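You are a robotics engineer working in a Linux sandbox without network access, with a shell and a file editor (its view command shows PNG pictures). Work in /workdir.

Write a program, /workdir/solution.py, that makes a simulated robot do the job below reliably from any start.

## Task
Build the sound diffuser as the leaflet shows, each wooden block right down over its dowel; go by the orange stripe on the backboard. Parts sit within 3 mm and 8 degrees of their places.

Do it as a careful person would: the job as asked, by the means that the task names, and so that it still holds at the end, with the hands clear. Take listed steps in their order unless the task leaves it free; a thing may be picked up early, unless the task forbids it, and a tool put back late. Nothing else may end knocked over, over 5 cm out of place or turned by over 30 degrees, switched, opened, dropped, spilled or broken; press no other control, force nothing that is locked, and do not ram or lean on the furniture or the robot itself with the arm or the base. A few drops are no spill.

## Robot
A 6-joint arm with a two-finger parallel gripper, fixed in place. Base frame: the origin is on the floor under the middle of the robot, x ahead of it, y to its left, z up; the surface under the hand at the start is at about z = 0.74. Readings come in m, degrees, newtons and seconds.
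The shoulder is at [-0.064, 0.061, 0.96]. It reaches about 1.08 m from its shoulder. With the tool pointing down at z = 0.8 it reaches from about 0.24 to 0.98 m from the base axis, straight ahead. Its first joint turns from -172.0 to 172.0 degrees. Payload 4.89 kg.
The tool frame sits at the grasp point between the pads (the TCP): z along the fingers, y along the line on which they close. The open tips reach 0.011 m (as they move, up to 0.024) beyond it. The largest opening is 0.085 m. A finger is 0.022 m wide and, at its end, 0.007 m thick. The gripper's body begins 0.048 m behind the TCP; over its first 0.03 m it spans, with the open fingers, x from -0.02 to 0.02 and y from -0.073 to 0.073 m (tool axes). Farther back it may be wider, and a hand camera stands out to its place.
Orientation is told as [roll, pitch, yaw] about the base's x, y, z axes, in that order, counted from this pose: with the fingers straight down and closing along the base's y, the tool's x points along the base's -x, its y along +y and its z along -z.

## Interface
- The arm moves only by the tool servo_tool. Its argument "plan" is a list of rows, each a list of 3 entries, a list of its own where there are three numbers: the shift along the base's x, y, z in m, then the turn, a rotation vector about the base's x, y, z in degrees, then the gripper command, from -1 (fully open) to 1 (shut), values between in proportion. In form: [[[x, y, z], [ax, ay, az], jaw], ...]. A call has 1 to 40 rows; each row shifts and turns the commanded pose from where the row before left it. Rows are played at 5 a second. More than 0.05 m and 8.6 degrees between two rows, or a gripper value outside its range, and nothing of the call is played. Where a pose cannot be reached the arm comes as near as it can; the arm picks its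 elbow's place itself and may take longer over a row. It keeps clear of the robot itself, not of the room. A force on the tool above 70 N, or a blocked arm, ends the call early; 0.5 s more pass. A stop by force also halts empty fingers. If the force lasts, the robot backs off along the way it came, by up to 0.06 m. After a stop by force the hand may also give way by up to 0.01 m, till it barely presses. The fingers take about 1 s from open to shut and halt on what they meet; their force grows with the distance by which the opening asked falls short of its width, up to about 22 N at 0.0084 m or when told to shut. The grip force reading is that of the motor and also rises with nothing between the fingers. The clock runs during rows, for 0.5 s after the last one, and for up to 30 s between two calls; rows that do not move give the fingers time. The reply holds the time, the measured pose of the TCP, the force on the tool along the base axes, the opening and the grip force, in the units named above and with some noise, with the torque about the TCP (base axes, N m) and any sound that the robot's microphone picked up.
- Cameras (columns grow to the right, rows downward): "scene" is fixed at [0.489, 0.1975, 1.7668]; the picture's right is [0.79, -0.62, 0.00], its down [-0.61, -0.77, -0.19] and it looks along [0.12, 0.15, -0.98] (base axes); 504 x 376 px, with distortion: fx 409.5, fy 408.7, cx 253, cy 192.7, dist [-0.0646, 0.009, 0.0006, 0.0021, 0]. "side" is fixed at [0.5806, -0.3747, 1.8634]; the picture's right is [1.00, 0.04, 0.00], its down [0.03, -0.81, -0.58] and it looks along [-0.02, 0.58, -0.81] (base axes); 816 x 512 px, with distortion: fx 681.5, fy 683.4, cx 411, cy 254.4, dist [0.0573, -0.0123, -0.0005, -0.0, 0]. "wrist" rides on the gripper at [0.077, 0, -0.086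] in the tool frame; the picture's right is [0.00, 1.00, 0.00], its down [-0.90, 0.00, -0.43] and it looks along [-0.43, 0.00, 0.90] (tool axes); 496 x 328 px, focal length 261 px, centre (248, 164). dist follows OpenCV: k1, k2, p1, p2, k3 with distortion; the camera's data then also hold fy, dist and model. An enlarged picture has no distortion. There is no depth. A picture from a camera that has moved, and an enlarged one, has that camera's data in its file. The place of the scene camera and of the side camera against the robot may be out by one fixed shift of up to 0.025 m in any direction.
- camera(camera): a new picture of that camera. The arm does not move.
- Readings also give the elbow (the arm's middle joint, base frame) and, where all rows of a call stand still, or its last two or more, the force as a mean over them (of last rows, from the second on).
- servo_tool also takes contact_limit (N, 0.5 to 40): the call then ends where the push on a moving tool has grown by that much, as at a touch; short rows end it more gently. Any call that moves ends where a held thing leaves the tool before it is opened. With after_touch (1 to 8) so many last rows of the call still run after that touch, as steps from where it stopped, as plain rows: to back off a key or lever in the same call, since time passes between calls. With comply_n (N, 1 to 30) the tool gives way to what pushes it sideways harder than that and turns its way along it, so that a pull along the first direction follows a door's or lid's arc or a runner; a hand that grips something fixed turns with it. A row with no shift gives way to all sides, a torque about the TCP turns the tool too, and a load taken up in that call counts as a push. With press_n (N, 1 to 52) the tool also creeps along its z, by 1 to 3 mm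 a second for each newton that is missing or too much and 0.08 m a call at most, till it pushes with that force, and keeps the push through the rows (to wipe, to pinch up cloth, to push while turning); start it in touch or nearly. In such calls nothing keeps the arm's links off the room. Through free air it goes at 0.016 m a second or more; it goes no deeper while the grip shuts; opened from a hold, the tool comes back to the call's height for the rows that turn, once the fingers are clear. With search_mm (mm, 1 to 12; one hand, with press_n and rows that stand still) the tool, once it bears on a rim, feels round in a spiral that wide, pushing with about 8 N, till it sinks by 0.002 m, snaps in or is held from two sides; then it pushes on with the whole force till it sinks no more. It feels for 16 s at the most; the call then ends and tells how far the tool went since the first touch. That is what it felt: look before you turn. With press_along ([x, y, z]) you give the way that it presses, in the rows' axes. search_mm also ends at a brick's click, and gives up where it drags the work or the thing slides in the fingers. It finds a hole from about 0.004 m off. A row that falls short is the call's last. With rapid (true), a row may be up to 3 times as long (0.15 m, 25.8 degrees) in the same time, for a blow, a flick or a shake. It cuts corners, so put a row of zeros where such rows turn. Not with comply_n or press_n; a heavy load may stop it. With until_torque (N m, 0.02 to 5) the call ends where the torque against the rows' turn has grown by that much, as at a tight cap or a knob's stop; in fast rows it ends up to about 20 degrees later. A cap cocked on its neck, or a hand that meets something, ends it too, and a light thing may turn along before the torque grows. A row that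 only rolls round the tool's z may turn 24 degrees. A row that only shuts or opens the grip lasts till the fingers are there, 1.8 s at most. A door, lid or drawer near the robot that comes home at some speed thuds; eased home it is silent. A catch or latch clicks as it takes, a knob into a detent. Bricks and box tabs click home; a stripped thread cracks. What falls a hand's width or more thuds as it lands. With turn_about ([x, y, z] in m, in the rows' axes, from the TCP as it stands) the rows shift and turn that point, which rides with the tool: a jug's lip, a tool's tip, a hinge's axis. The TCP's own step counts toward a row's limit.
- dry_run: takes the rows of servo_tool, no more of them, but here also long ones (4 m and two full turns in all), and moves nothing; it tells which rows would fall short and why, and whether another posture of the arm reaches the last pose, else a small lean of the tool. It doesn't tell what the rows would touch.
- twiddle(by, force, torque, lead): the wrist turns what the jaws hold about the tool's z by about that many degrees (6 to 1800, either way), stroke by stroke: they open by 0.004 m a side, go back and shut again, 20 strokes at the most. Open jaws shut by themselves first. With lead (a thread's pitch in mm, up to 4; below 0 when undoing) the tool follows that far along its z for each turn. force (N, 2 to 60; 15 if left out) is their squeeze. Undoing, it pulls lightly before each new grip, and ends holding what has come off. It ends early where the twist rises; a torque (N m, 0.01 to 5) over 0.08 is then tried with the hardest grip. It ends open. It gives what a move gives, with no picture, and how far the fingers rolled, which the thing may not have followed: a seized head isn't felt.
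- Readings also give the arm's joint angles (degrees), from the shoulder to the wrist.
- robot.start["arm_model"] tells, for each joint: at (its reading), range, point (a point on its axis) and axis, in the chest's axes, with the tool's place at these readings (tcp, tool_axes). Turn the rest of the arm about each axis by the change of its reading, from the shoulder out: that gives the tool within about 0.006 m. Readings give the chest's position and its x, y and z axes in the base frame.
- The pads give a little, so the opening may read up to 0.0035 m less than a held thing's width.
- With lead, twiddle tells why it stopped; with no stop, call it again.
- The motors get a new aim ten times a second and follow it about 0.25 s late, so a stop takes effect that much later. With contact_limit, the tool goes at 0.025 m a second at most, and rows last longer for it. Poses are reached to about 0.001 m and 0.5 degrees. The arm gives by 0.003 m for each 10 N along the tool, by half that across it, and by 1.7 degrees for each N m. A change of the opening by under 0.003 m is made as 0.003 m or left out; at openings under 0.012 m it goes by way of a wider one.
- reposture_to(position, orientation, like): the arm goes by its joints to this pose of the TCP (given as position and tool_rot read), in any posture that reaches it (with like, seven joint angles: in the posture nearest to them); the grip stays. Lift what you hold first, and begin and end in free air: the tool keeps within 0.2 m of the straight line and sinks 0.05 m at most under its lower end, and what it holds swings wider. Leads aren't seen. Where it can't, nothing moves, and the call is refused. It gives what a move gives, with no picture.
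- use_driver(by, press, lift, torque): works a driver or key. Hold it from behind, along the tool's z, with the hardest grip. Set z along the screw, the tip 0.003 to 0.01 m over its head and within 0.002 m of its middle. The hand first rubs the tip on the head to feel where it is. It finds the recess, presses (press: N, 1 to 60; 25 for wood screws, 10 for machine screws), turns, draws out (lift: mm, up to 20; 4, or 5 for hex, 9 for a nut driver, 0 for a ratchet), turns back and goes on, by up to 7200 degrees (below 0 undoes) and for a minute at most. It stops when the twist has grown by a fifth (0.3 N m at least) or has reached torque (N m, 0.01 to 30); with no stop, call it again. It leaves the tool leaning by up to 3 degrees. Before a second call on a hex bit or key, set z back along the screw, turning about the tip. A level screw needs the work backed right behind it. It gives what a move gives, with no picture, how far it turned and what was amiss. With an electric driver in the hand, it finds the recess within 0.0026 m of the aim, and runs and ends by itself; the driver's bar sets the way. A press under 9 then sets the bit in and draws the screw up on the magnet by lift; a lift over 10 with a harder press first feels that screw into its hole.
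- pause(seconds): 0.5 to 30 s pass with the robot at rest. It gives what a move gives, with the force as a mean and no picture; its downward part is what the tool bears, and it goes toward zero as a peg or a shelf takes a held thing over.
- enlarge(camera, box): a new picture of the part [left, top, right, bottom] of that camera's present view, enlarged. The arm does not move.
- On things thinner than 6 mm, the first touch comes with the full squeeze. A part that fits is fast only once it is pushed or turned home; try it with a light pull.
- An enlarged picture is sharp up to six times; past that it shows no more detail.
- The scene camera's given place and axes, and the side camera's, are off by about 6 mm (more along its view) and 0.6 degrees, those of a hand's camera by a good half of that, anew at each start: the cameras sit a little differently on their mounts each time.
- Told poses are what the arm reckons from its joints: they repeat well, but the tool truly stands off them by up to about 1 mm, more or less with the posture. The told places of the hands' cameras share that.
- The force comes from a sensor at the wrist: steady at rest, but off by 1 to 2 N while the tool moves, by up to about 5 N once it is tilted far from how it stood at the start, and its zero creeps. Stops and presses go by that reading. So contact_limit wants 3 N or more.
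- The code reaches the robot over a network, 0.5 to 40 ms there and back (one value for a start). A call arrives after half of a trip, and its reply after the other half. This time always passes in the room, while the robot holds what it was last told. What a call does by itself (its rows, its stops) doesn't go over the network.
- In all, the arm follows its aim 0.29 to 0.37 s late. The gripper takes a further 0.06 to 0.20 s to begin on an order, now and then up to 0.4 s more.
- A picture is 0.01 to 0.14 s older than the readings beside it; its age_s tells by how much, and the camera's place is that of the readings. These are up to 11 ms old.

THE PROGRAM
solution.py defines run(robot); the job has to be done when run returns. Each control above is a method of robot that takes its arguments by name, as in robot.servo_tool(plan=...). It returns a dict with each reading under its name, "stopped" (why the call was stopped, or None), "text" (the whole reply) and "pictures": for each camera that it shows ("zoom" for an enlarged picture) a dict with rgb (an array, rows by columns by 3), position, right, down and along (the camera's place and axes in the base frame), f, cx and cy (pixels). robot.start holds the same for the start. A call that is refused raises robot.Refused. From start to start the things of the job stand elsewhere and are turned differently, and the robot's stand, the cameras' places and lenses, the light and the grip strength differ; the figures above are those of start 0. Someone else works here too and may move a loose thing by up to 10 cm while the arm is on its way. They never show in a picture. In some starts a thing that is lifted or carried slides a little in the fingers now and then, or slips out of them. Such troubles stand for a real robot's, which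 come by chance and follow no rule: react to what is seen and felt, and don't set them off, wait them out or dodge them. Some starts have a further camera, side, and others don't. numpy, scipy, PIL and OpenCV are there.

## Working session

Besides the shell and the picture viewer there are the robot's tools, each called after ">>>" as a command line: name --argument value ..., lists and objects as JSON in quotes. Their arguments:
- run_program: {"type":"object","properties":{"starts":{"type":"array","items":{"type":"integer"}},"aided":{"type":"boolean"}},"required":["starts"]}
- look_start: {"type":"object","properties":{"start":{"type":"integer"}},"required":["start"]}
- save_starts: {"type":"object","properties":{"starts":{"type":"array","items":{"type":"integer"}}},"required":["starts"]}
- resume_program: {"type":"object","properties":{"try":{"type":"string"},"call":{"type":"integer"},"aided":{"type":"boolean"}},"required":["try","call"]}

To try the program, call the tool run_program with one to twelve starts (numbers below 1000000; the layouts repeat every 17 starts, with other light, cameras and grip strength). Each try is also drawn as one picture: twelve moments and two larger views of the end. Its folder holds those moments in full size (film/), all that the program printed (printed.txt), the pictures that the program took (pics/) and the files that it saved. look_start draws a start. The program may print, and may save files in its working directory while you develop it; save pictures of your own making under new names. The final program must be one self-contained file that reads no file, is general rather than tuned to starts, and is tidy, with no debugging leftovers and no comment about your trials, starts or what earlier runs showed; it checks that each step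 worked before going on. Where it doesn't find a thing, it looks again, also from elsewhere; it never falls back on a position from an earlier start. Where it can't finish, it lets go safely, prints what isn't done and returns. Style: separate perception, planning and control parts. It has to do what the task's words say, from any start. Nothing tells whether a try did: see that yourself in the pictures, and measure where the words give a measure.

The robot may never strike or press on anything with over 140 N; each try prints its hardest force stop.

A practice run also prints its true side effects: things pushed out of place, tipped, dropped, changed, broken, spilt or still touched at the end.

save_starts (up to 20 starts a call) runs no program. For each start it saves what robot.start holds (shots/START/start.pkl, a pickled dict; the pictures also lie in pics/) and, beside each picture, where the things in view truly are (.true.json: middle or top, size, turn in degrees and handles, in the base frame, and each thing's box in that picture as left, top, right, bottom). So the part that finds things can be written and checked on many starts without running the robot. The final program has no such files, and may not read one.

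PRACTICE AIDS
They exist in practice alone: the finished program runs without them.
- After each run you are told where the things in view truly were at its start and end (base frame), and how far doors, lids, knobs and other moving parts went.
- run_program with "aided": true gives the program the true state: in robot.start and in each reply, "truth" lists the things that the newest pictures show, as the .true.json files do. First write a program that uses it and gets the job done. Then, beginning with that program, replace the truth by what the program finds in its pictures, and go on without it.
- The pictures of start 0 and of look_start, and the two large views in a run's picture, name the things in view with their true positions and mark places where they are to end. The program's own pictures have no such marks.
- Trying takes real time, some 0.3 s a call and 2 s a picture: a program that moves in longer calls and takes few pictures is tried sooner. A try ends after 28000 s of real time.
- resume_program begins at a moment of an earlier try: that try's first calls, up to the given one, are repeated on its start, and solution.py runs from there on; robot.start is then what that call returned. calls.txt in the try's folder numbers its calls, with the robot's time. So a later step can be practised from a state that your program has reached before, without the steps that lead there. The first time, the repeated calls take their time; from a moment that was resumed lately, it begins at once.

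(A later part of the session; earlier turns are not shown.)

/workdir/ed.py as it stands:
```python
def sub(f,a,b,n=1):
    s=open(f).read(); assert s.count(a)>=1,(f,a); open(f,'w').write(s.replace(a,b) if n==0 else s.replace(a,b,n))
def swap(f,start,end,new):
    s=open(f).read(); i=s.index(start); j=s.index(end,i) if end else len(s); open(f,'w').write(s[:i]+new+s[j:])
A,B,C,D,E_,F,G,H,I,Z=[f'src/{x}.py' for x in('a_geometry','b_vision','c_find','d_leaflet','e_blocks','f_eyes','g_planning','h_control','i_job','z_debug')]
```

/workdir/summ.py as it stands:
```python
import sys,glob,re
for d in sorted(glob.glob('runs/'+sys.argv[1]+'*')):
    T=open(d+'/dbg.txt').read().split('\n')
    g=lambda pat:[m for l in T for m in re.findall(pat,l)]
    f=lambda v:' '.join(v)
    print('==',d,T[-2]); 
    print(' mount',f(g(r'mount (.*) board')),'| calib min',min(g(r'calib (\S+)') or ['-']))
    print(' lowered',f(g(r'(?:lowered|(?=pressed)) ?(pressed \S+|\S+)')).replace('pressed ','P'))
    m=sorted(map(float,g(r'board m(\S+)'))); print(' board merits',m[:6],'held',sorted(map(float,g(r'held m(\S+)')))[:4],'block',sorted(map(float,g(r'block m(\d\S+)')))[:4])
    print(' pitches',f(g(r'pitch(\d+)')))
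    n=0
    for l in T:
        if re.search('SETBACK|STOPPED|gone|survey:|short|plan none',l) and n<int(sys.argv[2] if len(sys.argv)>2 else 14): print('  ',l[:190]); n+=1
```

View /workdir/v/m.png

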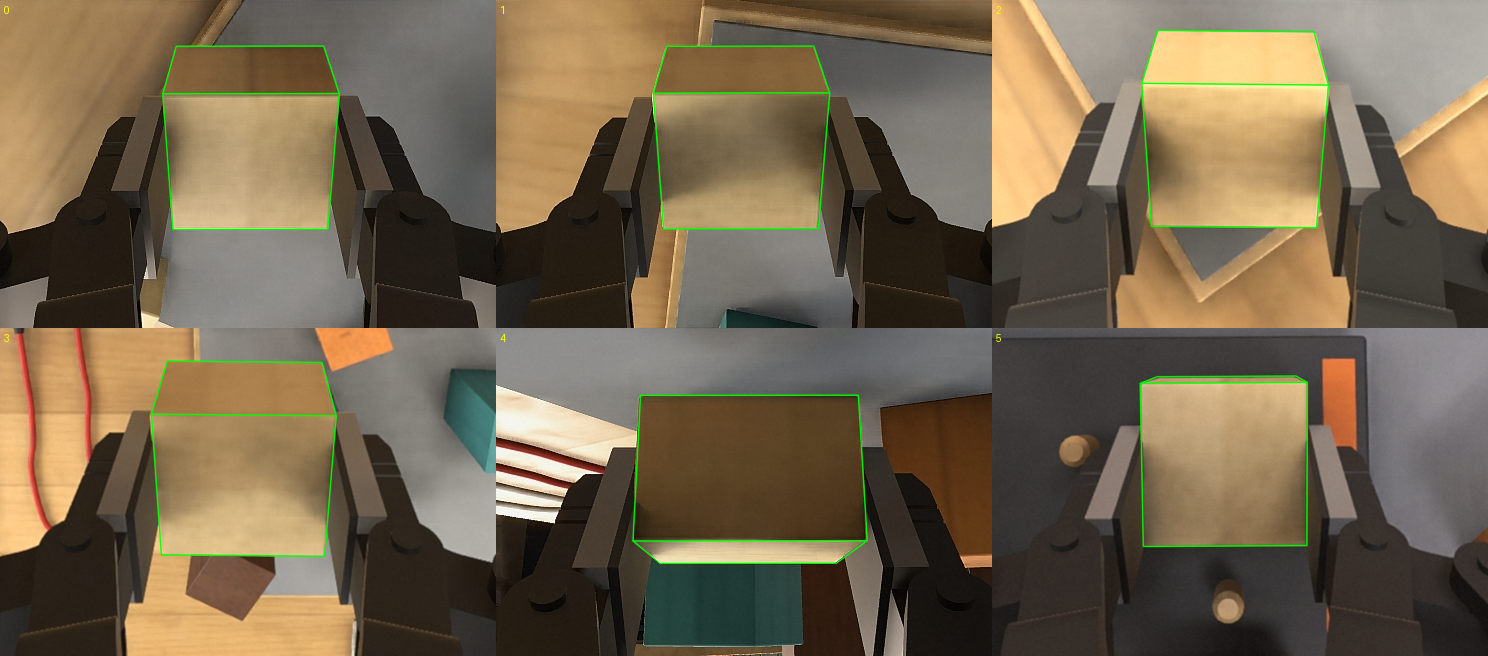

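>>> run_program --starts '[1,6,10,12,14,15,16,3,18,19]' --aided true

```text
start 1: the program ran to its end; ended at 1003 s after 601 calls; force stops 0; side effects: none; picture: runs/013_start1/film.png
truly, at the start (base frame, m): diffuser backboard middle [0.667, 0.354, 0.766], turned 136.0 degrees; diffuser block middle [0.393, 0.361, 0.76], turned 170.0 degrees; diffuser block middle [0.699, 0.097, 0.763], turned -102.0 degrees; diffuser block middle [0.774, 0.025, 0.763], turned 53.0 degrees; diffuser block middle [0.349, 0.499, 0.776], turned -42.0 degrees; diffuser block middle [0.404, 0.444, 0.763], turned -38.0 degrees; diffuser block middle [0.634, 0.141, 0.776], turned 165.0 degrees; diffuser block middle [0.524, 0.471, 0.776], turned 101.0 degrees; diffuser block middle [0.819, 0.193, 0.776], turned 142.0 degrees; diffuser block middle [0.846, 0.13, 0.788], turned -54.0 degrees; diffuser block middle [0.413, 0.563, 0.788], turned -51.0 degrees; diffuser block middle [0.453, 0.492, 0.788], turned -65.0 degrees; diffuser block middle [0.732, 0.227, 0.788], turned 21.0 degrees; diffuser block middle [0.854, 0.249, 0.801], turned -43.0 degrees; diffuser block middle [0.935, 0.192, 0.801], turned 95.0 degrees; diffuser block middle [0.446, 0.627, 0.801], turned 174.0 degrees
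truly, at the end (base frame, m): diffuser backboard middle [0.668, 0.354, 0.766], turned 136.0 degrees; diffuser block middle [0.664, 0.436, 0.781], turned 136.0 degrees; diffuser block middle [0.694, 0.295, 0.781], turned -134.0 degrees; diffuser block middle [0.721, 0.38, 0.781], turned 46.0 degrees; diffuser block middle [0.75, 0.353, 0.794], turned -44.0 degrees; diffuser block middle [0.609, 0.321, 0.781], turned 46.0 degrees; diffuser block middle [0.665, 0.379, 0.794], turned 46.0 degrees; diffuser block middle [0.58, 0.349, 0.794], turned 46.0 degrees; diffuser block middle [0.665, 0.323, 0.794], turned 46.0 degrees; diffuser block middle [0.693, 0.352, 0.806], turned -44.0 degrees; diffuser block middle [0.667, 0.266, 0.806], turned -134.0 degrees; diffuser block middle [0.692, 0.408, 0.806], turned -44.0 degrees; diffuser block middle [0.608, 0.378, 0.806], turned 46.0 degrees; diffuser block middle [0.635, 0.407, 0.819], turned -134.0 degrees; diffuser block middle [0.638, 0.294, 0.819], turned 46.0 degrees; diffuser block middle [0.637, 0.35, 0.819], turned 136.0 degrees
Looking again, since the block isn't where it was.
Looking again, since the move ended early: stopped in row 22: the held thing left the tool; the commanded pose is now the measured one.
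Done: all blocks are down on their dowels as the leaflet shows.

start 6: the program ran to its end; ended at 771 s after 479 calls; force stops 0; side effects: none; picture: runs/013_start6/film.png
truly, at the start (base frame, m): diffuser backboard middle [0.658, 0.446, 0.766], turned -45.0 degrees; diffuser block middle [0.483, 0.511, 0.763], turned -62.0 degrees; diffuser block middle [0.715, 0.184, 0.76], turned 53.0 degrees; diffuser block middle [0.817, 0.173, 0.763], turned -43.0 degrees; diffuser block middle [0.384, 0.605, 0.776], turned -42.0 degrees; diffuser block middle [0.38, 0.51, 0.759], turned -31.0 degrees; diffuser block middle [0.702, 0.263, 0.776], turned 2.0 degrees; diffuser block middle [0.561, 0.573, 0.776], turned -103.0 degrees; diffuser block middle [0.797, 0.236, 0.776], turned 66.0 degrees; diffuser block middle [0.865, 0.267, 0.788], turned -146.0 degrees; diffuser block middle [0.458, 0.7, 0.788], turned -53.0 degrees; diffuser block middle [0.457, 0.586, 0.788], turned 9.0 degrees; diffuser block middle [0.771, 0.347, 0.788], turned -47.0 degrees; diffuser block middle [0.877, 0.347, 0.801], turned -41.0 degrees; diffuser block middle [0.943, 0.282, 0.801], turned 15.0 degrees; diffuser block middle [0.512, 0.733, 0.801], turned -43.0 degrees
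truly, at the end (base frame, m): diffuser backboard middle [0.659, 0.447, 0.766], turned -45.0 degrees; diffuser block middle [0.718, 0.478, 0.781], turned -135.0 degrees; diffuser block middle [0.606, 0.421, 0.781], turned 45.0 degrees; diffuser block middle [0.633, 0.506, 0.781], turned -135.0 degrees; diffuser block middle [0.577, 0.45, 0.794], turned -135.0 degrees; diffuser block middle [0.662, 0.365, 0.781], turned -135.0 degrees; diffuser block middle [0.662, 0.421, 0.794], turned -45.0 degrees; diffuser block middle [0.746, 0.45, 0.794], turned -135.0 degrees; diffuser block middle [0.662, 0.478, 0.794], turned 46.0 degrees; diffuser block middle [0.634, 0.45, 0.806], turned 45.0 degrees; diffuser block middle [0.634, 0.393, 0.806], turned 45.0 degrees; diffuser block middle [0.662, 0.535, 0.806], turned -45.0 degrees; diffuser block middle [0.719, 0.421, 0.806], turned 135.0 degrees; diffuser block middle [0.69, 0.393, 0.819], turned 45.0 degrees; diffuser block middle [0.605, 0.478, 0.819], turned 45.0 degrees; diffuser block middle [0.689, 0.45, 0.819], turned -45.0 degrees
Done: all blocks are down on their dowels as the leaflet shows.

start 10: the program ran to its end; ended at 1021 s after 560 calls; force stops 0; side effects: none; picture: runs/013_start10/film.png
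truly, at the start (base frame, m): diffuser backboard middle [0.623, 0.411, 0.766], turned -45.0 degrees; diffuser block middle [0.46, 0.46, 0.763], turned -49.0 degrees; diffuser block middle [0.727, 0.192, 0.763], turned -43.0 degrees; diffuser block middle [0.753, 0.139, 0.763], turned -123.0 degrees; diffuser block middle [0.366, 0.581, 0.776], turned -32.0 degrees; diffuser block middle [0.404, 0.515, 0.763], turned -38.0 degrees; diffuser block middle [0.675, 0.233, 0.776], turned 142.0 degrees; diffuser block middle [0.541, 0.555, 0.776], turned -132.0 degrees; diffuser block middle [0.779, 0.25, 0.776], turned -126.0 degrees; diffuser block middle [0.829, 0.181, 0.788], turned -140.0 degrees; diffuser block middle [0.431, 0.663, 0.788], turned -42.0 degrees; diffuser block middle [0.492, 0.594, 0.788], turned 16.0 degrees; diffuser block middle [0.712, 0.312, 0.788], turned -91.0 degrees; diffuser block middle [0.834, 0.303, 0.801], turned -139.0 degrees; diffuser block middle [0.885, 0.249, 0.801], turned -33.0 degrees; diffuser block middle [0.492, 0.689, 0.801], turned 107.0 degrees
truly, at the end (base frame, m): diffuser backboard middle [0.623, 0.411, 0.766], turned -45.0 degrees; diffuser block middle [0.598, 0.471, 0.781], turned -45.0 degrees; diffuser block middle [0.57, 0.386, 0.781], turned -45.0 degrees; diffuser block middle [0.627, 0.329, 0.781], turned 45.0 degrees; diffuser block middle [0.627, 0.386, 0.794], turned -45.0 degrees; diffuser block middle [0.683, 0.443, 0.781], turned -135.0 degrees; diffuser block middle [0.626, 0.443, 0.794], turned 135.0 degrees; diffuser block middle [0.711, 0.414, 0.794], turned 135.0 degrees; diffuser block middle [0.541, 0.414, 0.794], turned -135.0 degrees; diffuser block middle [0.626, 0.499, 0.806], turned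 -135.0 degrees; diffuser block middle [0.683, 0.386, 0.806], turned -135.0 degrees; diffuser block middle [0.598, 0.357, 0.806], turned 135.0 degrees; diffuser block middle [0.598, 0.414, 0.806], turned 135.0 degrees; diffuser block middle [0.655, 0.47, 0.819], turned 135.0 degrees; diffuser block middle [0.654, 0.414, 0.819], turned -45.0 degrees; diffuser block middle [0.654, 0.358, 0.819], turned -45.0 degrees
Looking again, since the fingers met something.
Looking again, since a block isn't where it was.
Looking again, since the move ended early: stopped in row 7: the held thing left the tool; the commanded pose is now the measured one.
Done: all blocks are down on their dowels as the leaflet shows.

start 12: the program ran to its end; ended at 792 s after 490 calls; force stops 0; side effects: none; picture: runs/013_start12/film.png
truly, at the start (base frame, m): diffuser backboard middle [0.585, 0.578, 0.766], turned -45.0 degrees; diffuser block middle [0.43, 0.65, 0.763], turned 175.0 degrees; diffuser block middle [0.652, 0.321, 0.763], turned -8.0 degrees; diffuser block middle [0.696, 0.273, 0.763], turned -48.0 degrees; diffuser block middle [0.296, 0.706, 0.776], turned 176.0 degrees; diffuser block middle [0.368, 0.683, 0.763], turned -38.0 degrees; diffuser block middle [0.633, 0.414, 0.776], turned -52.0 degrees; diffuser block middle [0.487, 0.691, 0.776], turned -48.0 degrees; diffuser block middle [0.752, 0.421, 0.776], turned -49.0 degrees; diffuser block middle [0.79, 0.372, 0.788], turned 7.0 degrees; diffuser block middle [0.377, 0.802, 0.788], turned -51.0 degrees; diffuser block middle [0.432, 0.746, 0.788], turned -47.0 degrees; diffuser block middle [0.717, 0.527, 0.788], turned 151.0 degrees; diffuser block middle [0.814, 0.474, 0.801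], turned -42.0 degrees; diffuser block middle [0.878, 0.436, 0.801], turned 171.0 degrees; diffuser block middle [0.429, 0.875, 0.801], turned 19.0 degrees
truly, at the end (base frame, m): diffuser backboard middle [0.586, 0.578, 0.766], turned -45.0 degrees; diffuser block middle [0.588, 0.495, 0.781], turned -135.0 degrees; diffuser block middle [0.561, 0.638, 0.781], turned -45.0 degrees; diffuser block middle [0.645, 0.608, 0.781], turned -136.0 degrees; diffuser block middle [0.589, 0.553, 0.794], turned 135.0 degrees; diffuser block middle [0.533, 0.553, 0.781], turned 45.0 degrees; diffuser block middle [0.589, 0.61, 0.794], turned -135.0 degrees; diffuser block middle [0.673, 0.58, 0.794], turned -136.0 degrees; diffuser block middle [0.505, 0.581, 0.794], turned 45.0 degrees; diffuser block middle [0.645, 0.552, 0.806], turned 45.0 degrees; diffuser block middle [0.59, 0.666, 0.806], turned 135.0 degrees; diffuser block middle [0.56, 0.524, 0.806], turned -45.0 degrees; diffuser block middle [0.561, 0.581, 0.806], turned 45.0 degrees; diffuser block middle [0.617, 0.637, 0.819], turned -45.0 degrees; diffuser block middle [0.617, 0.524, 0.819], turned -135.0 degrees; diffuser block middle [0.617, 0.581, 0.819], turned 45.0 degrees
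Done: all blocks are down on their dowels as the leaflet shows.

start 14: the program ran to its end; ended at 1075 s after 614 calls; force stops 0; side effects: none; picture: runs/013_start14/film.png
truly, at the start (base frame, m): diffuser backboard middle [0.588, 0.446, 0.766], turned -45.0 degrees; diffuser block middle [0.441, 0.484, 0.763], turned 134.0 degrees; diffuser block middle [0.699, 0.27, 0.763], turned 89.0 degrees; diffuser block middle [0.725, 0.151, 0.763], turned 88.0 degrees; diffuser block middle [0.354, 0.591, 0.776], turned 46.0 degrees; diffuser block middle [0.336, 0.493, 0.761], turned -8.0 degrees; diffuser block middle [0.607, 0.26, 0.776], turned -148.0 degrees; diffuser block middle [0.515, 0.566, 0.776], turned -76.0 degrees; diffuser block middle [0.767, 0.247, 0.776], turned 42.0 degrees; diffuser block middle [0.837, 0.257, 0.788], turned 128.0 degrees; diffuser block middle [0.37, 0.663, 0.788], turned 65.0 degrees; diffuser block middle [0.433, 0.614, 0.788], turned -47.0 degrees; diffuser block middle [0.747, 0.401, 0.788], turned 73.0 degrees; diffuser block middle [0.819, 0.355, 0.801], turned -43.0 degrees; diffuser block middle [0.874, 0.3, 0.801], turned -46.0 degrees; diffuser block middle [0.445, 0.762, 0.801], turned -167.0 degrees
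truly, at the end (base frame, m): diffuser backboard middle [0.588, 0.446, 0.766], turned -45.0 degrees; diffuser block middle [0.562, 0.506, 0.781], turned 45.0 degrees; diffuser block middle [0.647, 0.478, 0.781], turned 135.0 degrees; diffuser block middle [0.591, 0.364, 0.781], turned 45.0 degrees; diffuser block middle [0.591, 0.477, 0.794], turned 45.0 degrees; diffuser block middle [0.534, 0.421, 0.781], turned -135.0 degrees; diffuser block middle [0.675, 0.45, 0.794], turned 135.0 degrees; diffuser block middle [0.591, 0.421, 0.794], turned -135.0 degrees; diffuser block middle [0.505, 0.449, 0.794], turned -135.0 degrees; diffuser block middle [0.563, 0.449, 0.806], turned -45.0 degrees; diffuser block middle [0.591, 0.534, 0.806], turned 45.0 degrees; diffuser block middle [0.563, 0.393, 0.806], turned 135.0 degrees; diffuser block middle [0.648, 0.421, 0.806], turned -135.0 degrees; diffuser block middle [0.619, 0.393, 0.819], turned 135.0 degrees; diffuser block middle [0.534, 0.478, 0.819], turned -135.0 degrees; diffuser block middle [0.618, 0.449, 0.819], turned 135.0 degrees
Looking again, since a block isn't where it was.
Looking again, since the move ended early: stopped in row 8: the held thing left the tool; the commanded pose is now the measured one.
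Looking again, since the move ended early: stopped in row 7: the held thing left the tool; the commanded pose is now the measured one.
Looking again, since the block met something on its way down.
Done: all blocks are down on their dowels as the leaflet shows.

start 15: the program ran to its end; ended at 951 s after 551 calls; force stops 0; side effects: none; picture: runs/013_start15/film.png
truly, at the start (base frame, m): diffuser backboard middle [0.623, 0.552, 0.766], turned -45.0 degrees; diffuser block middle [0.413, 0.617, 0.763], turned 44.0 degrees; diffuser block middle [0.727, 0.334, 0.763], turned -43.0 degrees; diffuser block middle [0.752, 0.266, 0.763], turned -143.0 degrees; diffuser block middle [0.349, 0.711, 0.776], turned -42.0 degrees; diffuser block middle [0.414, 0.694, 0.763], turned 33.0 degrees; diffuser block middle [0.68, 0.381, 0.776], turned -163.0 degrees; diffuser block middle [0.502, 0.651, 0.776], turned 41.0 degrees; diffuser block middle [0.781, 0.373, 0.776], turned -114.0 degrees; diffuser block middle [0.846, 0.342, 0.788], turned -54.0 degrees; diffuser block middle [0.409, 0.8, 0.788], turned 171.0 degrees; diffuser block middle [0.468, 0.72, 0.788], turned -47.0 degrees; diffuser block middle [0.735, 0.453, 0.788], turned -47.0 degrees; diffuser block middle [0.84, 0.441, 0.801], turned 22.0 degrees; diffuser block middle [0.909, 0.406, 0.801], turned -46.0 degrees; diffuser block middle [0.501, 0.838, 0.801], turned 48.0 degrees
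truly, at the end (base frame, m): diffuser backboard middle [0.623, 0.553, 0.766], turned -45.0 degrees; diffuser block middle [0.682, 0.584, 0.781], turned -45.0 degrees; diffuser block middle [0.57, 0.527, 0.781], turned -135.0 degrees; diffuser block middle [0.598, 0.612, 0.781], turned 135.0 degrees; diffuser block middle [0.541, 0.556, 0.794], turned 135.0 degrees; diffuser block middle [0.626, 0.471, 0.781], turned 135.0 degrees; diffuser block middle [0.626, 0.584, 0.794], turned 135.0 degrees; diffuser block middle [0.711, 0.556, 0.794], turned -45.0 degrees; diffuser block middle [0.627, 0.527, 0.794], turned 135.0 degrees; diffuser block middle [0.627, 0.64, 0.806], turned -135.0 degrees; diffuser block middle [0.683, 0.528, 0.806], turned 45.0 degrees; diffuser block middle [0.598, 0.499, 0.806], turned -135.0 degrees; diffuser block middle [0.598, 0.555, 0.806], turned -135.0 degrees; diffuser block middle [0.655, 0.612, 0.819], turned 45.0 degrees; diffuser block middle [0.655, 0.498, 0.819], turned 45.0 degrees; diffuser block middle [0.654, 0.555, 0.819], turned -45.0 degrees
Looking again, since the move ended early: stopped in row 6: the held thing left the tool; the commanded pose is now the measured one.
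Looking again, since the move ended early: stopped in row 9: the held thing left the tool; the commanded pose is now the measured one.
Done: all blocks are down on their dowels as the leaflet shows.

start 16: the program ran to its end; ended at 815 s after 516 calls; force stops 0; side effects: none; picture: runs/013_start16/film.png
truly, at the start (base frame, m): diffuser backboard middle [0.512, 0.443, 0.766], turned -43.0 degrees; diffuser block middle [0.363, 0.514, 0.763], turned -139.0 degrees; diffuser block middle [0.655, 0.228, 0.763], turned 145.0 degrees; diffuser block middle [0.703, 0.197, 0.763], turned 48.0 degrees; diffuser block middle [0.234, 0.594, 0.776], turned -41.0 degrees; diffuser block middle [0.323, 0.577, 0.763], turned 133.0 degrees; diffuser block middle [0.579, 0.27, 0.776], turned -57.0 degrees; diffuser block middle [0.409, 0.552, 0.776], turned -46.0 degrees; diffuser block middle [0.684, 0.293, 0.776], turned -47.0 degrees; diffuser block middle [0.741, 0.239, 0.788], turned -52.0 degrees; diffuser block middle [0.32, 0.669, 0.788], turned 171.0 degrees; diffuser block middle [0.37, 0.632, 0.788], turned 48.0 degrees; diffuser block middle [0.682, 0.395, 0.788], turned -79.0 degrees; diffuser block middle [0.766, 0.371, 0.801], turned -20.0 degrees; diffuser block middle [0.802, 0.305, 0.801], turned -44.0 degrees; diffuser block middle [0.37, 0.714, 0.801], turned 43.0 degrees
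truly, at the end (base frame, m): diffuser backboard middle [0.512, 0.443, 0.766], turned -43.0 degrees; diffuser block middle [0.485, 0.502, 0.781], turned -133.0 degrees; diffuser block middle [0.46, 0.416, 0.781], turned -133.0 degrees; diffuser block middle [0.517, 0.361, 0.781], turned -133.0 degrees; diffuser block middle [0.514, 0.474, 0.794], turned -44.0 degrees; diffuser block middle [0.571, 0.475, 0.781], turned 137.0 degrees; diffuser block middle [0.599, 0.448, 0.794], turned -133.0 degrees; diffuser block middle [0.516, 0.417, 0.794], turned -133.0 degrees; diffuser block middle [0.431, 0.443, 0.794], turned -43.0 degrees; diffuser block middle [0.572, 0.419, 0.806], turned 137.0 degrees; diffuser block middle [0.487, 0.445, 0.806], turned 47.0 degrees; diffuser block middle [0.488, 0.388, 0.806], turned -43.0 degrees; diffuser block middle [0.513, 0.531, 0.806], turned -43.0 degrees; diffuser block middle [0.542, 0.447, 0.819], turned -134.0 degrees; diffuser block middle [0.542, 0.503, 0.819], turned -133.0 degrees; diffuser block middle [0.458, 0.472, 0.819], turned -44.0 degrees
Done: all blocks are down on their dowels as the leaflet shows.

start 3: the program ran to its end; ended at 907 s after 551 calls; force stops 0; side effects: none; picture: runs/013_start3/film.png
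truly, at the start (base frame, m): diffuser backboard middle [0.693, 0.482, 0.766], turned -45.0 degrees; diffuser block middle [0.507, 0.496, 0.763], turned 179.0 degrees; diffuser block middle [0.788, 0.224, 0.763], turned -65.0 degrees; diffuser block middle [0.831, 0.176, 0.763], turned -69.0 degrees; diffuser block middle [0.42, 0.641, 0.776], turned -42.0 degrees; diffuser block middle [0.439, 0.565, 0.763], turned -69.0 degrees; diffuser block middle [0.677, 0.243, 0.759], turned 32.0 degrees; diffuser block middle [0.564, 0.591, 0.776], turned 177.0 degrees; diffuser block middle [0.811, 0.326, 0.776], turned 67.0 degrees; diffuser block middle [0.848, 0.255, 0.788], turned -150.0 degrees; diffuser block middle [0.473, 0.709, 0.788], turned 166.0 degrees; diffuser block middle [0.539, 0.649, 0.788], turned -47.0 degrees; diffuser block middle [0.828, 0.418, 0.788], turned 63.0 degrees; diffuser block middle [0.925, 0.391, 0.801], turned -43.0 degrees; diffuser block middle [0.942, 0.328, 0.801], turned -129.0 degrees; diffuser block middle [0.509, 0.764, 0.801], turned 35.0 degrees
truly, at the end (base frame, m): diffuser backboard middle [0.694, 0.482, 0.766], turned -45.0 degrees; diffuser block middle [0.753, 0.513, 0.781], turned -135.0 degrees; diffuser block middle [0.697, 0.4, 0.781], turned 45.0 degrees; diffuser block middle [0.668, 0.541, 0.781], turned -135.0 degrees; diffuser block middle [0.612, 0.485, 0.794], turned -45.0 degrees; diffuser block middle [0.641, 0.457, 0.781], turned -45.0 degrees; diffuser block middle [0.781, 0.485, 0.794], turned -45.0 degrees; diffuser block middle [0.696, 0.513, 0.794], turned 135.0 degrees; diffuser block middle [0.697, 0.457, 0.794], turned -45.0 degrees; diffuser block middle [0.669, 0.428, 0.806], turned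 135.0 degrees; diffuser block middle [0.669, 0.485, 0.806], turned -45.0 degrees; diffuser block middle [0.697, 0.57, 0.806], turned -45.0 degrees; diffuser block middle [0.754, 0.457, 0.806], turned -45.0 degrees; diffuser block middle [0.724, 0.485, 0.819], turned -135.0 degrees; diffuser block middle [0.641, 0.513, 0.819], turned 135.0 degrees; diffuser block middle [0.725, 0.429, 0.819], turned 135.0 degrees
Looking again, since the hand met something on its way down.
Looking again, since the fingers met something.
Done: all blocks are down on their dowels as the leaflet shows.

start 18: the program ran to its end; ended at 768 s after 476 calls; force stops 0; side effects: none; picture: runs/013_start18/film.png
truly, at the start (base frame, m): diffuser backboard middle [0.667, 0.354, 0.766], turned 136.0 degrees; diffuser block middle [0.393, 0.361, 0.76], turned 170.0 degrees; diffuser block middle [0.699, 0.097, 0.763], turned -102.0 degrees; diffuser block middle [0.774, 0.025, 0.763], turned 53.0 degrees; diffuser block middle [0.349, 0.499, 0.776], turned -42.0 degrees; diffuser block middle [0.404, 0.444, 0.763], turned -38.0 degrees; diffuser block middle [0.634, 0.141, 0.776], turned 165.0 degrees; diffuser block middle [0.524, 0.471, 0.776], turned 101.0 degrees; diffuser block middle [0.819, 0.193, 0.776], turned 142.0 degrees; diffuser block middle [0.846, 0.13, 0.788], turned -54.0 degrees; diffuser block middle [0.413, 0.563, 0.788], turned -51.0 degrees; diffuser block middle [0.453, 0.492, 0.788], turned -65.0 degrees; diffuser block middle [0.732, 0.227, 0.788], turned 21.0 degrees; diffuser block middle [0.854, 0.249, 0.801], turned -43.0 degrees; diffuser block middle [0.935, 0.192, 0.801], turned 95.0 degrees; diffuser block middle [0.446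, 0.627, 0.801], turned 174.0 degrees
truly, at the end (base frame, m): diffuser backboard middle [0.668, 0.354, 0.766], turned 136.0 degrees; diffuser block middle [0.695, 0.295, 0.781], turned 136.0 degrees; diffuser block middle [0.664, 0.436, 0.781], turned -44.0 degrees; diffuser block middle [0.721, 0.381, 0.781], turned -44.0 degrees; diffuser block middle [0.75, 0.353, 0.794], turned -44.0 degrees; diffuser block middle [0.609, 0.322, 0.781], turned 136.0 degrees; diffuser block middle [0.665, 0.38, 0.794], turned 46.0 degrees; diffuser block middle [0.665, 0.323, 0.794], turned 46.0 degrees; diffuser block middle [0.58, 0.35, 0.794], turned -134.0 degrees; diffuser block middle [0.693, 0.352, 0.806], turned -45.0 degrees; diffuser block middle [0.666, 0.267, 0.806], turned -134.0 degrees; diffuser block middle [0.608, 0.379, 0.806], turned -43.0 degrees; diffuser block middle [0.692, 0.408, 0.806], turned 46.0 degrees; diffuser block middle [0.635, 0.407, 0.819], turned -44.0 degrees; diffuser block middle [0.637, 0.294, 0.819], turned 46.0 degrees; diffuser block middle [0.637, 0.351, 0.819], turned 136.0 degrees
Done: all blocks are down on their dowels as the leaflet shows.

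start 19: the program ran to its end; ended at 856 s after 519 calls; force stops 0; side effects: none; picture: runs/013_start19/film.png
truly, at the start (base frame, m): diffuser backboard middle [0.658, 0.517, 0.766], turned -45.0 degrees; diffuser block middle [0.528, 0.573, 0.763], turned -49.0 degrees; diffuser block middle [0.721, 0.29, 0.763], turned 15.0 degrees; diffuser block middle [0.824, 0.262, 0.763], turned 66.0 degrees; diffuser block middle [0.375, 0.618, 0.776], turned -84.0 degrees; diffuser block middle [0.415, 0.557, 0.761], turned 78.0 degrees; diffuser block middle [0.664, 0.325, 0.776], turned -72.0 degrees; diffuser block middle [0.569, 0.655, 0.776], turned -102.0 degrees; diffuser block middle [0.826, 0.362, 0.776], turned -49.0 degrees; diffuser block middle [0.881, 0.307, 0.788], turned -54.0 degrees; diffuser block middle [0.435, 0.691, 0.788], turned 128.0 degrees; diffuser block middle [0.517, 0.704, 0.788], turned -145.0 degrees; diffuser block middle [0.785, 0.434, 0.788], turned 67.0 degrees; diffuser block middle [0.907, 0.434, 0.801], turned 89.0 degrees; diffuser block middle [0.945, 0.371, 0.801], turned -46.0 degrees; diffuser block middle [0.495, 0.817, 0.801], turned 2.0 degrees
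truly, at the end (base frame, m): diffuser backboard middle [0.659, 0.517, 0.766], turned -45.0 degrees; diffuser block middle [0.605, 0.492, 0.781], turned -45.0 degrees; diffuser block middle [0.718, 0.548, 0.781], turned 45.0 degrees; diffuser block middle [0.633, 0.577, 0.781], turned 45.0 degrees; diffuser block middle [0.577, 0.52, 0.794], turned 134.0 degrees; diffuser block middle [0.661, 0.435, 0.781], turned -45.0 degrees; diffuser block middle [0.746, 0.52, 0.794], turned -45.0 degrees; diffuser block middle [0.662, 0.492, 0.794], turned 135.0 degrees; diffuser block middle [0.661, 0.549, 0.794], turned -135.0 degrees; diffuser block middle [0.662, 0.605, 0.806], turned 45.0 degrees; diffuser block middle [0.634, 0.52, 0.806], turned 136.0 degrees; diffuser block middle [0.633, 0.464, 0.806], turned -135.0 degrees; diffuser block middle [0.718, 0.492, 0.806], turned -45.0 degrees; diffuser block middle [0.69, 0.521, 0.819], turned -135.0 degrees; diffuser block middle [0.605, 0.548, 0.819], turned -135.0 degrees; diffuser block middle [0.69, 0.464, 0.819], turned 45.0 degrees
Looking again, since the block isn't where it was.
Done: all blocks are down on their dowels as the leaflet shows.
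```

```bash
cd /workdir && rm -rf runs/013*/pics
python3 summ.py 013 9 | grep -v "mount\|survey: missing \[0, 0, 0, 0\]" | sed 's/; the commanded pose is now the measured one//; s/stopped in row [0-9]*: //' | cut -c1-175; ls runs/013_start3
```

```text
== runs/013_start1 [601] END cpu66
 lowered 0.8 1.5 1.2 11.0 P11.2 1.3 1.2 0.9 0.6 0.9 0.9 1.5 1.0 1.3 1.0 0.5 1.0 0.5
 board merits [0.65, 0.66, 0.66, 0.66, 0.67, 0.67] held [0.83, 0.83, 0.83, 0.83] block [0.01, 0.79, 0.79, 0.85]
 pitches 0 0 0 38 0 0 0 0 15 127 68 38 0 0 0 0 0 0 0 8
   [150] STOPPED contact [0.6182, 0.3139, 0.81] [-0.2, -3.6, 1.0] [0.43, -0.05, -0.19] 0.0383
   [174] SETBACK the block isn't where it was
   [260] STOPPED the held thing left the tool [0.6177, 0.3446, 0.8946] [-0.3, -0.7, -0.5] [0.09, -0.07, -0.01] 0.0
   [260] SETBACK the move ended early: the held thing left the tool
   [328] STOPPED contact [0.4732, 0.3621, 0.7827] [0.6, -4.5, 0.7] [0.52, 0.04, -0.21] 0.0383
   [346] STOPPED contact [0.4543, 0.3644, 0.7907] [0.2, -3.0, 0.3] [0.41, -0.02, -0.08] 0.0383
== runs/013_start10 [560] END cpu67
 lowered 1.1 1.1 1.3 1.3 1.1 1.2 10.3 P1.3 1.2 1.5 0.7 0.9 0.6 2.1 1.2 0.3 0.9
 board merits [0.61, 0.62, 0.64, 0.64, 0.64, 0.65] held [0.8, 0.81, 0.82, 0.82] block [0.91, 0.93, 0.93, 0.93]
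 pitches 0 0 0 0 8 15 0 0 0 0 0 0 0 0 0 0 0 0 0
   [55] short [ 2.84 -2.45  1.41] [-0.35  0.1  -0.03] {'contact_limit': 7} time: 135.0
   [55] SETBACK the fingers met something
   [103] gone orange [0.37 0.58 0.78] (0.006988623909389812, 0.9999999999812663) err[0.95 0.78 1.08] tilt0
   [103] SETBACK a block isn't where it was
   [125] short [ 3.44 -0.99  2.59] [ 0.14 -0.01 -0.24] {} time: 289.1
   [231] STOPPED the held thing left the tool [0.5421, 0.5559, 0.8821] [0.2, 0.2, -0.6] [-0.02, 0.04, 0.0] 0.0
== runs/013_start12 [490] END cpu41
 lowered 1.0 1.0 1.3 10.4 P1.0 0.8 1.0 1.2 1.3 1.1 11.0 P1.1 1.0 0.8 1.2 0.2 0.7 0.7
 board merits [0.54, 0.54, 0.54, 0.55, 0.59, 0.62] held [0.8, 0.8, 0.8, 0.81] block [0.86, 0.86, 0.91, 0.92]
 pitches 0 0 0 0 0 0 0 45 0 0 0 0 0 8 15 15 23
   [50] short [ 4.12  0.47 -1.84] [ 0.22  0.2  -0.14] {} time: 110.4
   [149] STOPPED contact [0.533, 0.5538, 0.8105] [-0.5, 0.0, 0.1] [0.05, -0.01, -0.01] 0.0384
   [251] STOPPED contact [0.6757, 0.4148, 0.8034] [-0.2, -1.9, 1.4] [0.18, 0.12, 0.15] 0.0384
   [326] STOPPED contact [0.5608, 0.5802, 0.8602] [-0.1, -0.3, -0.6] [0.1, 0.03, -0.01] 0.0384
== runs/013_start14 [614] END cpu70
 lowered 1.0 0.8 0.8 1.0 0.8 0.8 0.8 0.7 1.1 0.6 0.8 0.7 0.4 0.7 0.7 0.7
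 board merits [0.64, 0.65, 0.65, 0.66, 0.66, 0.67] held [0.79, 0.79, 0.8, 0.81] block [0.81, 0.84, 0.86, 0.9]
 pitches 0 0 0 0 0 0 0 0 0 38 0 0 0 0 0 0 0 0 0 0
   [78] gone orange [0.77 0.25 0.78] (0.03334370753807109, 0.9999999999748178) err[-0.14  0.88  0.2 ] tilt0
   [78] SETBACK a block isn't where it was
   [109] STOPPED the held thing left the tool [0.6658, 0.2779, 0.8246] [-0.1, 0.7, 0.2] [-0.09, -0.01, -0.01] 0.0105
   [109] SETBACK the move ended early: the held thing left the tool
   [120] short [-3.55  2.15  0.06] [-0.14 -0.28 -0.06] {} time: 244.1
   [133] short [ 4.57 -1.28  1.31] [-0.49  0.08 -0.24] {} time: 276.9
== runs/013_start15 [551] END cpu52
 lowered 1.0 1.2 1.1 10.4 P0.9 1.0 1.1 10.6 P1.2 1.3 1.1 1.1 1.1 1.1 0.9 0.5 1.8 1.0
 board merits [0.63, 0.64, 0.65, 0.67, 0.67, 0.67] held [0.8, 0.81, 0.83, 0.83] block [0.9, 0.9, 0.9, 0.91]
 pitches 0 0 0 8 0 0 0 0 0 0 0 0 0 0 0 8 15 30 23
   [129] plan none
   [144] STOPPED contact [0.4072, 0.6262, 0.8065] [0.1, 0.1, 0.0] [-0.05, -0.02, 0.01] 0.0384
   [155] STOPPED the held thing left the tool [0.7265, 0.3344, 0.8064] [-0.1, 0.2, -1.0] [-0.04, -0.01, -0.03] 0.0221
   [155] SETBACK the move ended early: the held thing left the tool
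   [196] STOPPED contact [0.568, 0.526, 0.8109] [0.0, -0.3, 0.0] [-0.02, 0.06, -0.01] 0.0384
   [268] STOPPED contact [0.6266, 0.5279, 0.8331] [-0.1, -0.1, -0.8] [-0.01, 0.0, -0.02] 0.0384
   [285] STOPPED the held thing left the tool [0.4459, 0.6317, 0.8305] [0.1, 0.1, -0.7] [-0.02, 0.01, -0.01] 0.0
== runs/013_start16 [516] END cpu54
 lowered 0.8 0.8 0.8 1.3 1.2 0.8 1.2 10.0 P1.0 1.0 0.7 1.1 0.6 0.9 1.1 0.5 0.7
 board merits [0.67, 0.67, 0.67, 0.68, 0.68, 0.69] held [0.83, 0.84, 0.84, 0.84] block [0.91, 0.91, 0.92, 0.92]
 pitches 0 0 0 0 0 0 0 0 0 0 0 0 0 0 0 0 0
   [101] plan none
   [116] STOPPED contact [0.3208, 0.4962, 0.832] [-0.5, 0.1, 1.1] [-0.03, -0.08, 0.0] 0.0385
   [269] STOPPED contact [0.4313, 0.4437, 0.8336] [-0.3, 0.4, 0.0] [-0.02, -0.03, 0.02] 0.0385
== runs/013_start18 [476] END cpu43
 lowered 1.3 1.4 1.4 2.1 1.4 1.2 1.0 1.0 1.6 1.6 0.8 0.9 0.6 0.3 1.7 0.2
 board merits [0.56, 0.59, 0.61, 0.61, 0.61, 0.62] held [0.76, 0.77, 0.78, 0.78] block [0.85, 0.85, 0.87, 0.88]
 pitches 0 0 0 38 0 0 0 15 0 0 0 0 0 0 0 8
== runs/013_start19 [519] END cpu46
 lowered 0.8 1.2 0.9 1.4 1.3 1.4 1.3 1.0 0.8 1.0 1.1 1.1 0.9 0.4 1.1 0.6
 board merits [0.57, 0.6, 0.61, 0.63, 0.67, 0.67] held [0.81, 0.82, 0.83, 0.84] block [0.02, 0.73, 0.81, 0.89]
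 pitches 0 0 0 0 15 0 0 0 0 0 0 0 0 15 15 23 23
   [103] SETBACK the block isn't where it was
   [135] short [ 2.51 -3.83  0.  ] [-0.34 -0.41  0.12] {} time: 269.6
== runs/013_start3 [551] END cpu50
 lowered 1.4 1.4 0.8 10.0 P0.6 0.9 1.3 1.2 1.2 10.4 P0.8 0.9 0.8 1.2 1.1 0.7 0.3 1.3
 board merits [0.66, 0.66, 0.68, 0.68, 0.68, 0.69] held [0.81, 0.82, 0.82, 0.83] block [0.81, 0.86, 0.86, 0.89]
 pitches 0 0 0 0 0 0 0 38 0 0 0 0 0 0 8 8 23 23
   [152] STOPPED contact [0.6401, 0.4568, 0.8102] [0.7, 0.8, -1.1] [-0.12, 0.09, 0.0] 0.0383
   [286] STOPPED contact [0.753, 0.457, 0.8589] [0.5, 0.4, -0.3] [-0.03, 0.11, -0.01] 0.0383
   [297] short [ 0.65  0.09 -4.08] [ 0.12 -0.34 -0.19] {'contact_limit': 8} time: 466.8
   [297] SETBACK the hand met something on its way down
   [325] short [0.89 1.85 4.13] [0.36 0.22 0.04] {'contact_limit': 7} time: 531.6
   [325] SETBACK the fingers met something
== runs/013_start6 [479] END cpu40
 lowered 1.1 1.0 1.3 10.0 P1.1 1.2 0.9 1.3 9.4 P0.9 0.3 9.2 P0.4 9.7 P0.9 1.0 0.6 1.0 0.5 1.0
 board merits [0.6, 0.61, 0.62, 0.64, 0.64, 0.64] held [0.79, 0.79, 0.79, 0.8] block [0.75, 0.77, 0.9, 0.91]
 pitches 0 0 0 0 0 0 0 0 0 0 0 0 0 0 8 15
   [50] short [ 3.82 -0.93  2.64] [-0.23  0.22  0.18] {} time: 110.4
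   [119] STOPPED contact [0.6621, 0.3643, 0.8033] [0.1, -0.4, 0.1] [0.05, 0.01, 0.01] 0.0384
   [145] STOPPED contact [0.6052, 0.421, 0.8121] [-0.3, -0.6, -0.2] [0.07, 0.0, 0.01] 0.0384
   [245] STOPPED contact [0.5763, 0.4485, 0.8337] [-0.1, -0.3, -0.9] [0.07, 0.04, 0.01] 0.0384
   [299] STOPPED contact [0.7181, 0.4214, 0.8581] [-0.5, -0.2, -1.4] [0.14, 0.01, 0.02] 0.0384
   [326] STOPPED contact [0.6328, 0.449, 0.8554] [-0.4, -0.6, -0.5] [0.04, 0.03, 0.01] 0.0384
   [344] short [-2.28  2.87 -2.3 ] [ 0.05  0.03 -0.07] {} time: 554.1
calls.txt
d01_survey.pkl
d02_setback.pkl
d03_survey.pkl
d04_setback.pkl
d05_survey.pkl
dbg.txt
film
film.png
held.pkl
printed.txt
solution.py
```

```bash
cd /workdir && head -8 runs/013_start12/calls.txt | cut -c1-400; grep -A14 "^\[50\] short" runs/013_start12/dbg.txt | cut -c1-200; grep -B12 -A6 "SETBACK the block met" runs/013_start14/dbg.txt | cut -c1-200; grep -B5 -A3 "short" runs/013_start3/dbg.txt | cut -c1-160
```

```text
1 0.1 s camera
2 7.3 s servo_tool
3 7.3 s camera
4 12.4 s servo_tool
5 12.4 s enlarge
6 16.2 s servo_tool
7 16.3 s enlarge
8 20.1 s servo_tool
[50] short [ 4.12  0.47 -1.84] [ 0.22  0.2  -0.14] {} time: 110.4
position: [0.7002, 0.2738, 0.9077]
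tool_rot: [0.0, -0.3, 132.1]
contact_force: [1.0, -0.2, 0.3]
mean force: [0.82, -0.23, 0.19]
torque: [0.05, 0.16, 0.02]
width: 0.0851
grasp_force: 0.1
joint angles: [12.0, 32.7, 0.0, 82.7, 115.2, 89.8, -120.2]
elbow: [0.2829, 0.0541, 1.318]
joints allow a turn about the tool's z of: [290.0, -50.0]
chest position: [0.0, 0.0002, 0.96]
chest axes: [[1.0,
[55] block m0.94 change [-0.2  -0.39 -0.77] [ 0.32  0.26 -0.02]
[59] held m0.88 [-0.62 -0.   20.47] [ 0.08 -1.16 -0.08] change [-0.56  0.3   0.74]
position: [0.6477, 0.4202, 0.9052]
tool_rot: [0.5, 0.6, -45.0]
contact_force: [0.6, 0.3, -0.4]
mean force: [0.37, 0.36, -0.58]
torque: [-0.05, 0.08, 0.01]
width: 0.0384
grasp_force: 33.7
joint angles: [24.6, 35.9, 0.0, 77.7, 113.9, 89.3, 69.6]
elbow: [0.2839, 0.1101, 1.304]
joints allow a turn about the tool's z of: [100.0, -240.0]
chest position: [0.0, 0.0001, 0.9601]
chest axes: [[1.
[401] SETBACK the block met something on its way down
[401] dump 8 setback
[422] board m0.65 moved [0.46 0.26] 0.05
[422] seated (2, 3) m0.66 shown4.86 [0.54 1.21 0.2  0.73]
[422] seated (0, 2) m0.76 shown5.33 [0.47 1.13 0.16 0.9 ]
[422] seated (3, 0) m0.67 shown5.57 [0.22 0.88 0.11 0.3 ]
[422] seated (1, 0) m0.66 shown4.10 [0.47 1.13 0.35 0.44]
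[287] lowered 10.4 [ 0.5  0.4 -0.3]
[290] held m0.93 [-1.56 -0.   41.96] [-0.38 -0.05  0.05] change [-0.41 -0.38 -0.05]
[290] pressed 0.8 [-1.8 -1.   8. ]
[293] seated (3, 2) m0.90 shown1.00 [0.69 1.14 0.38 0.31]
[293] PLAN teal [474.25 708.81 789.58] tilt0 pitch0 open0.056 cost0.2 cpu27
[297] short [ 0.65  0.09 -4.08] [ 0.12 -0.34 -0.19] {'contact_limit': 8} time: 466.8
position: [0.4749, 0.7089, 0.8585]
tool_rot: [0.3, 0.2, -104.0]
contact_force: [0.2, -0.2, 0.6]
--
[319] seated (3, 2) m0.69 shown6.87 [0.37 0.68 0.06 0.26]
[319] survey: missing [0, 0, 0, 0] mat [326. 698.  11.] 45 cpu32
[319] dump 3 survey
[319] PLAN teal [474.2  708.86 789.07] tilt0 pitch0 open0.056 cost0.2 cpu32
[324] block m0.86 change [-0.49 -0.31 -0.  ] [-0.05 -0.14  0.07]
[325] short [0.89 1.85 4.13] [0.36 0.22 0.04] {'contact_limit': 7} time: 531.6
position: [0.4746, 0.7104, 0.8357]
tool_rot: [-0.3, 0.3, -103.7]
contact_force: [1.0, 0.0, 0.2]
```

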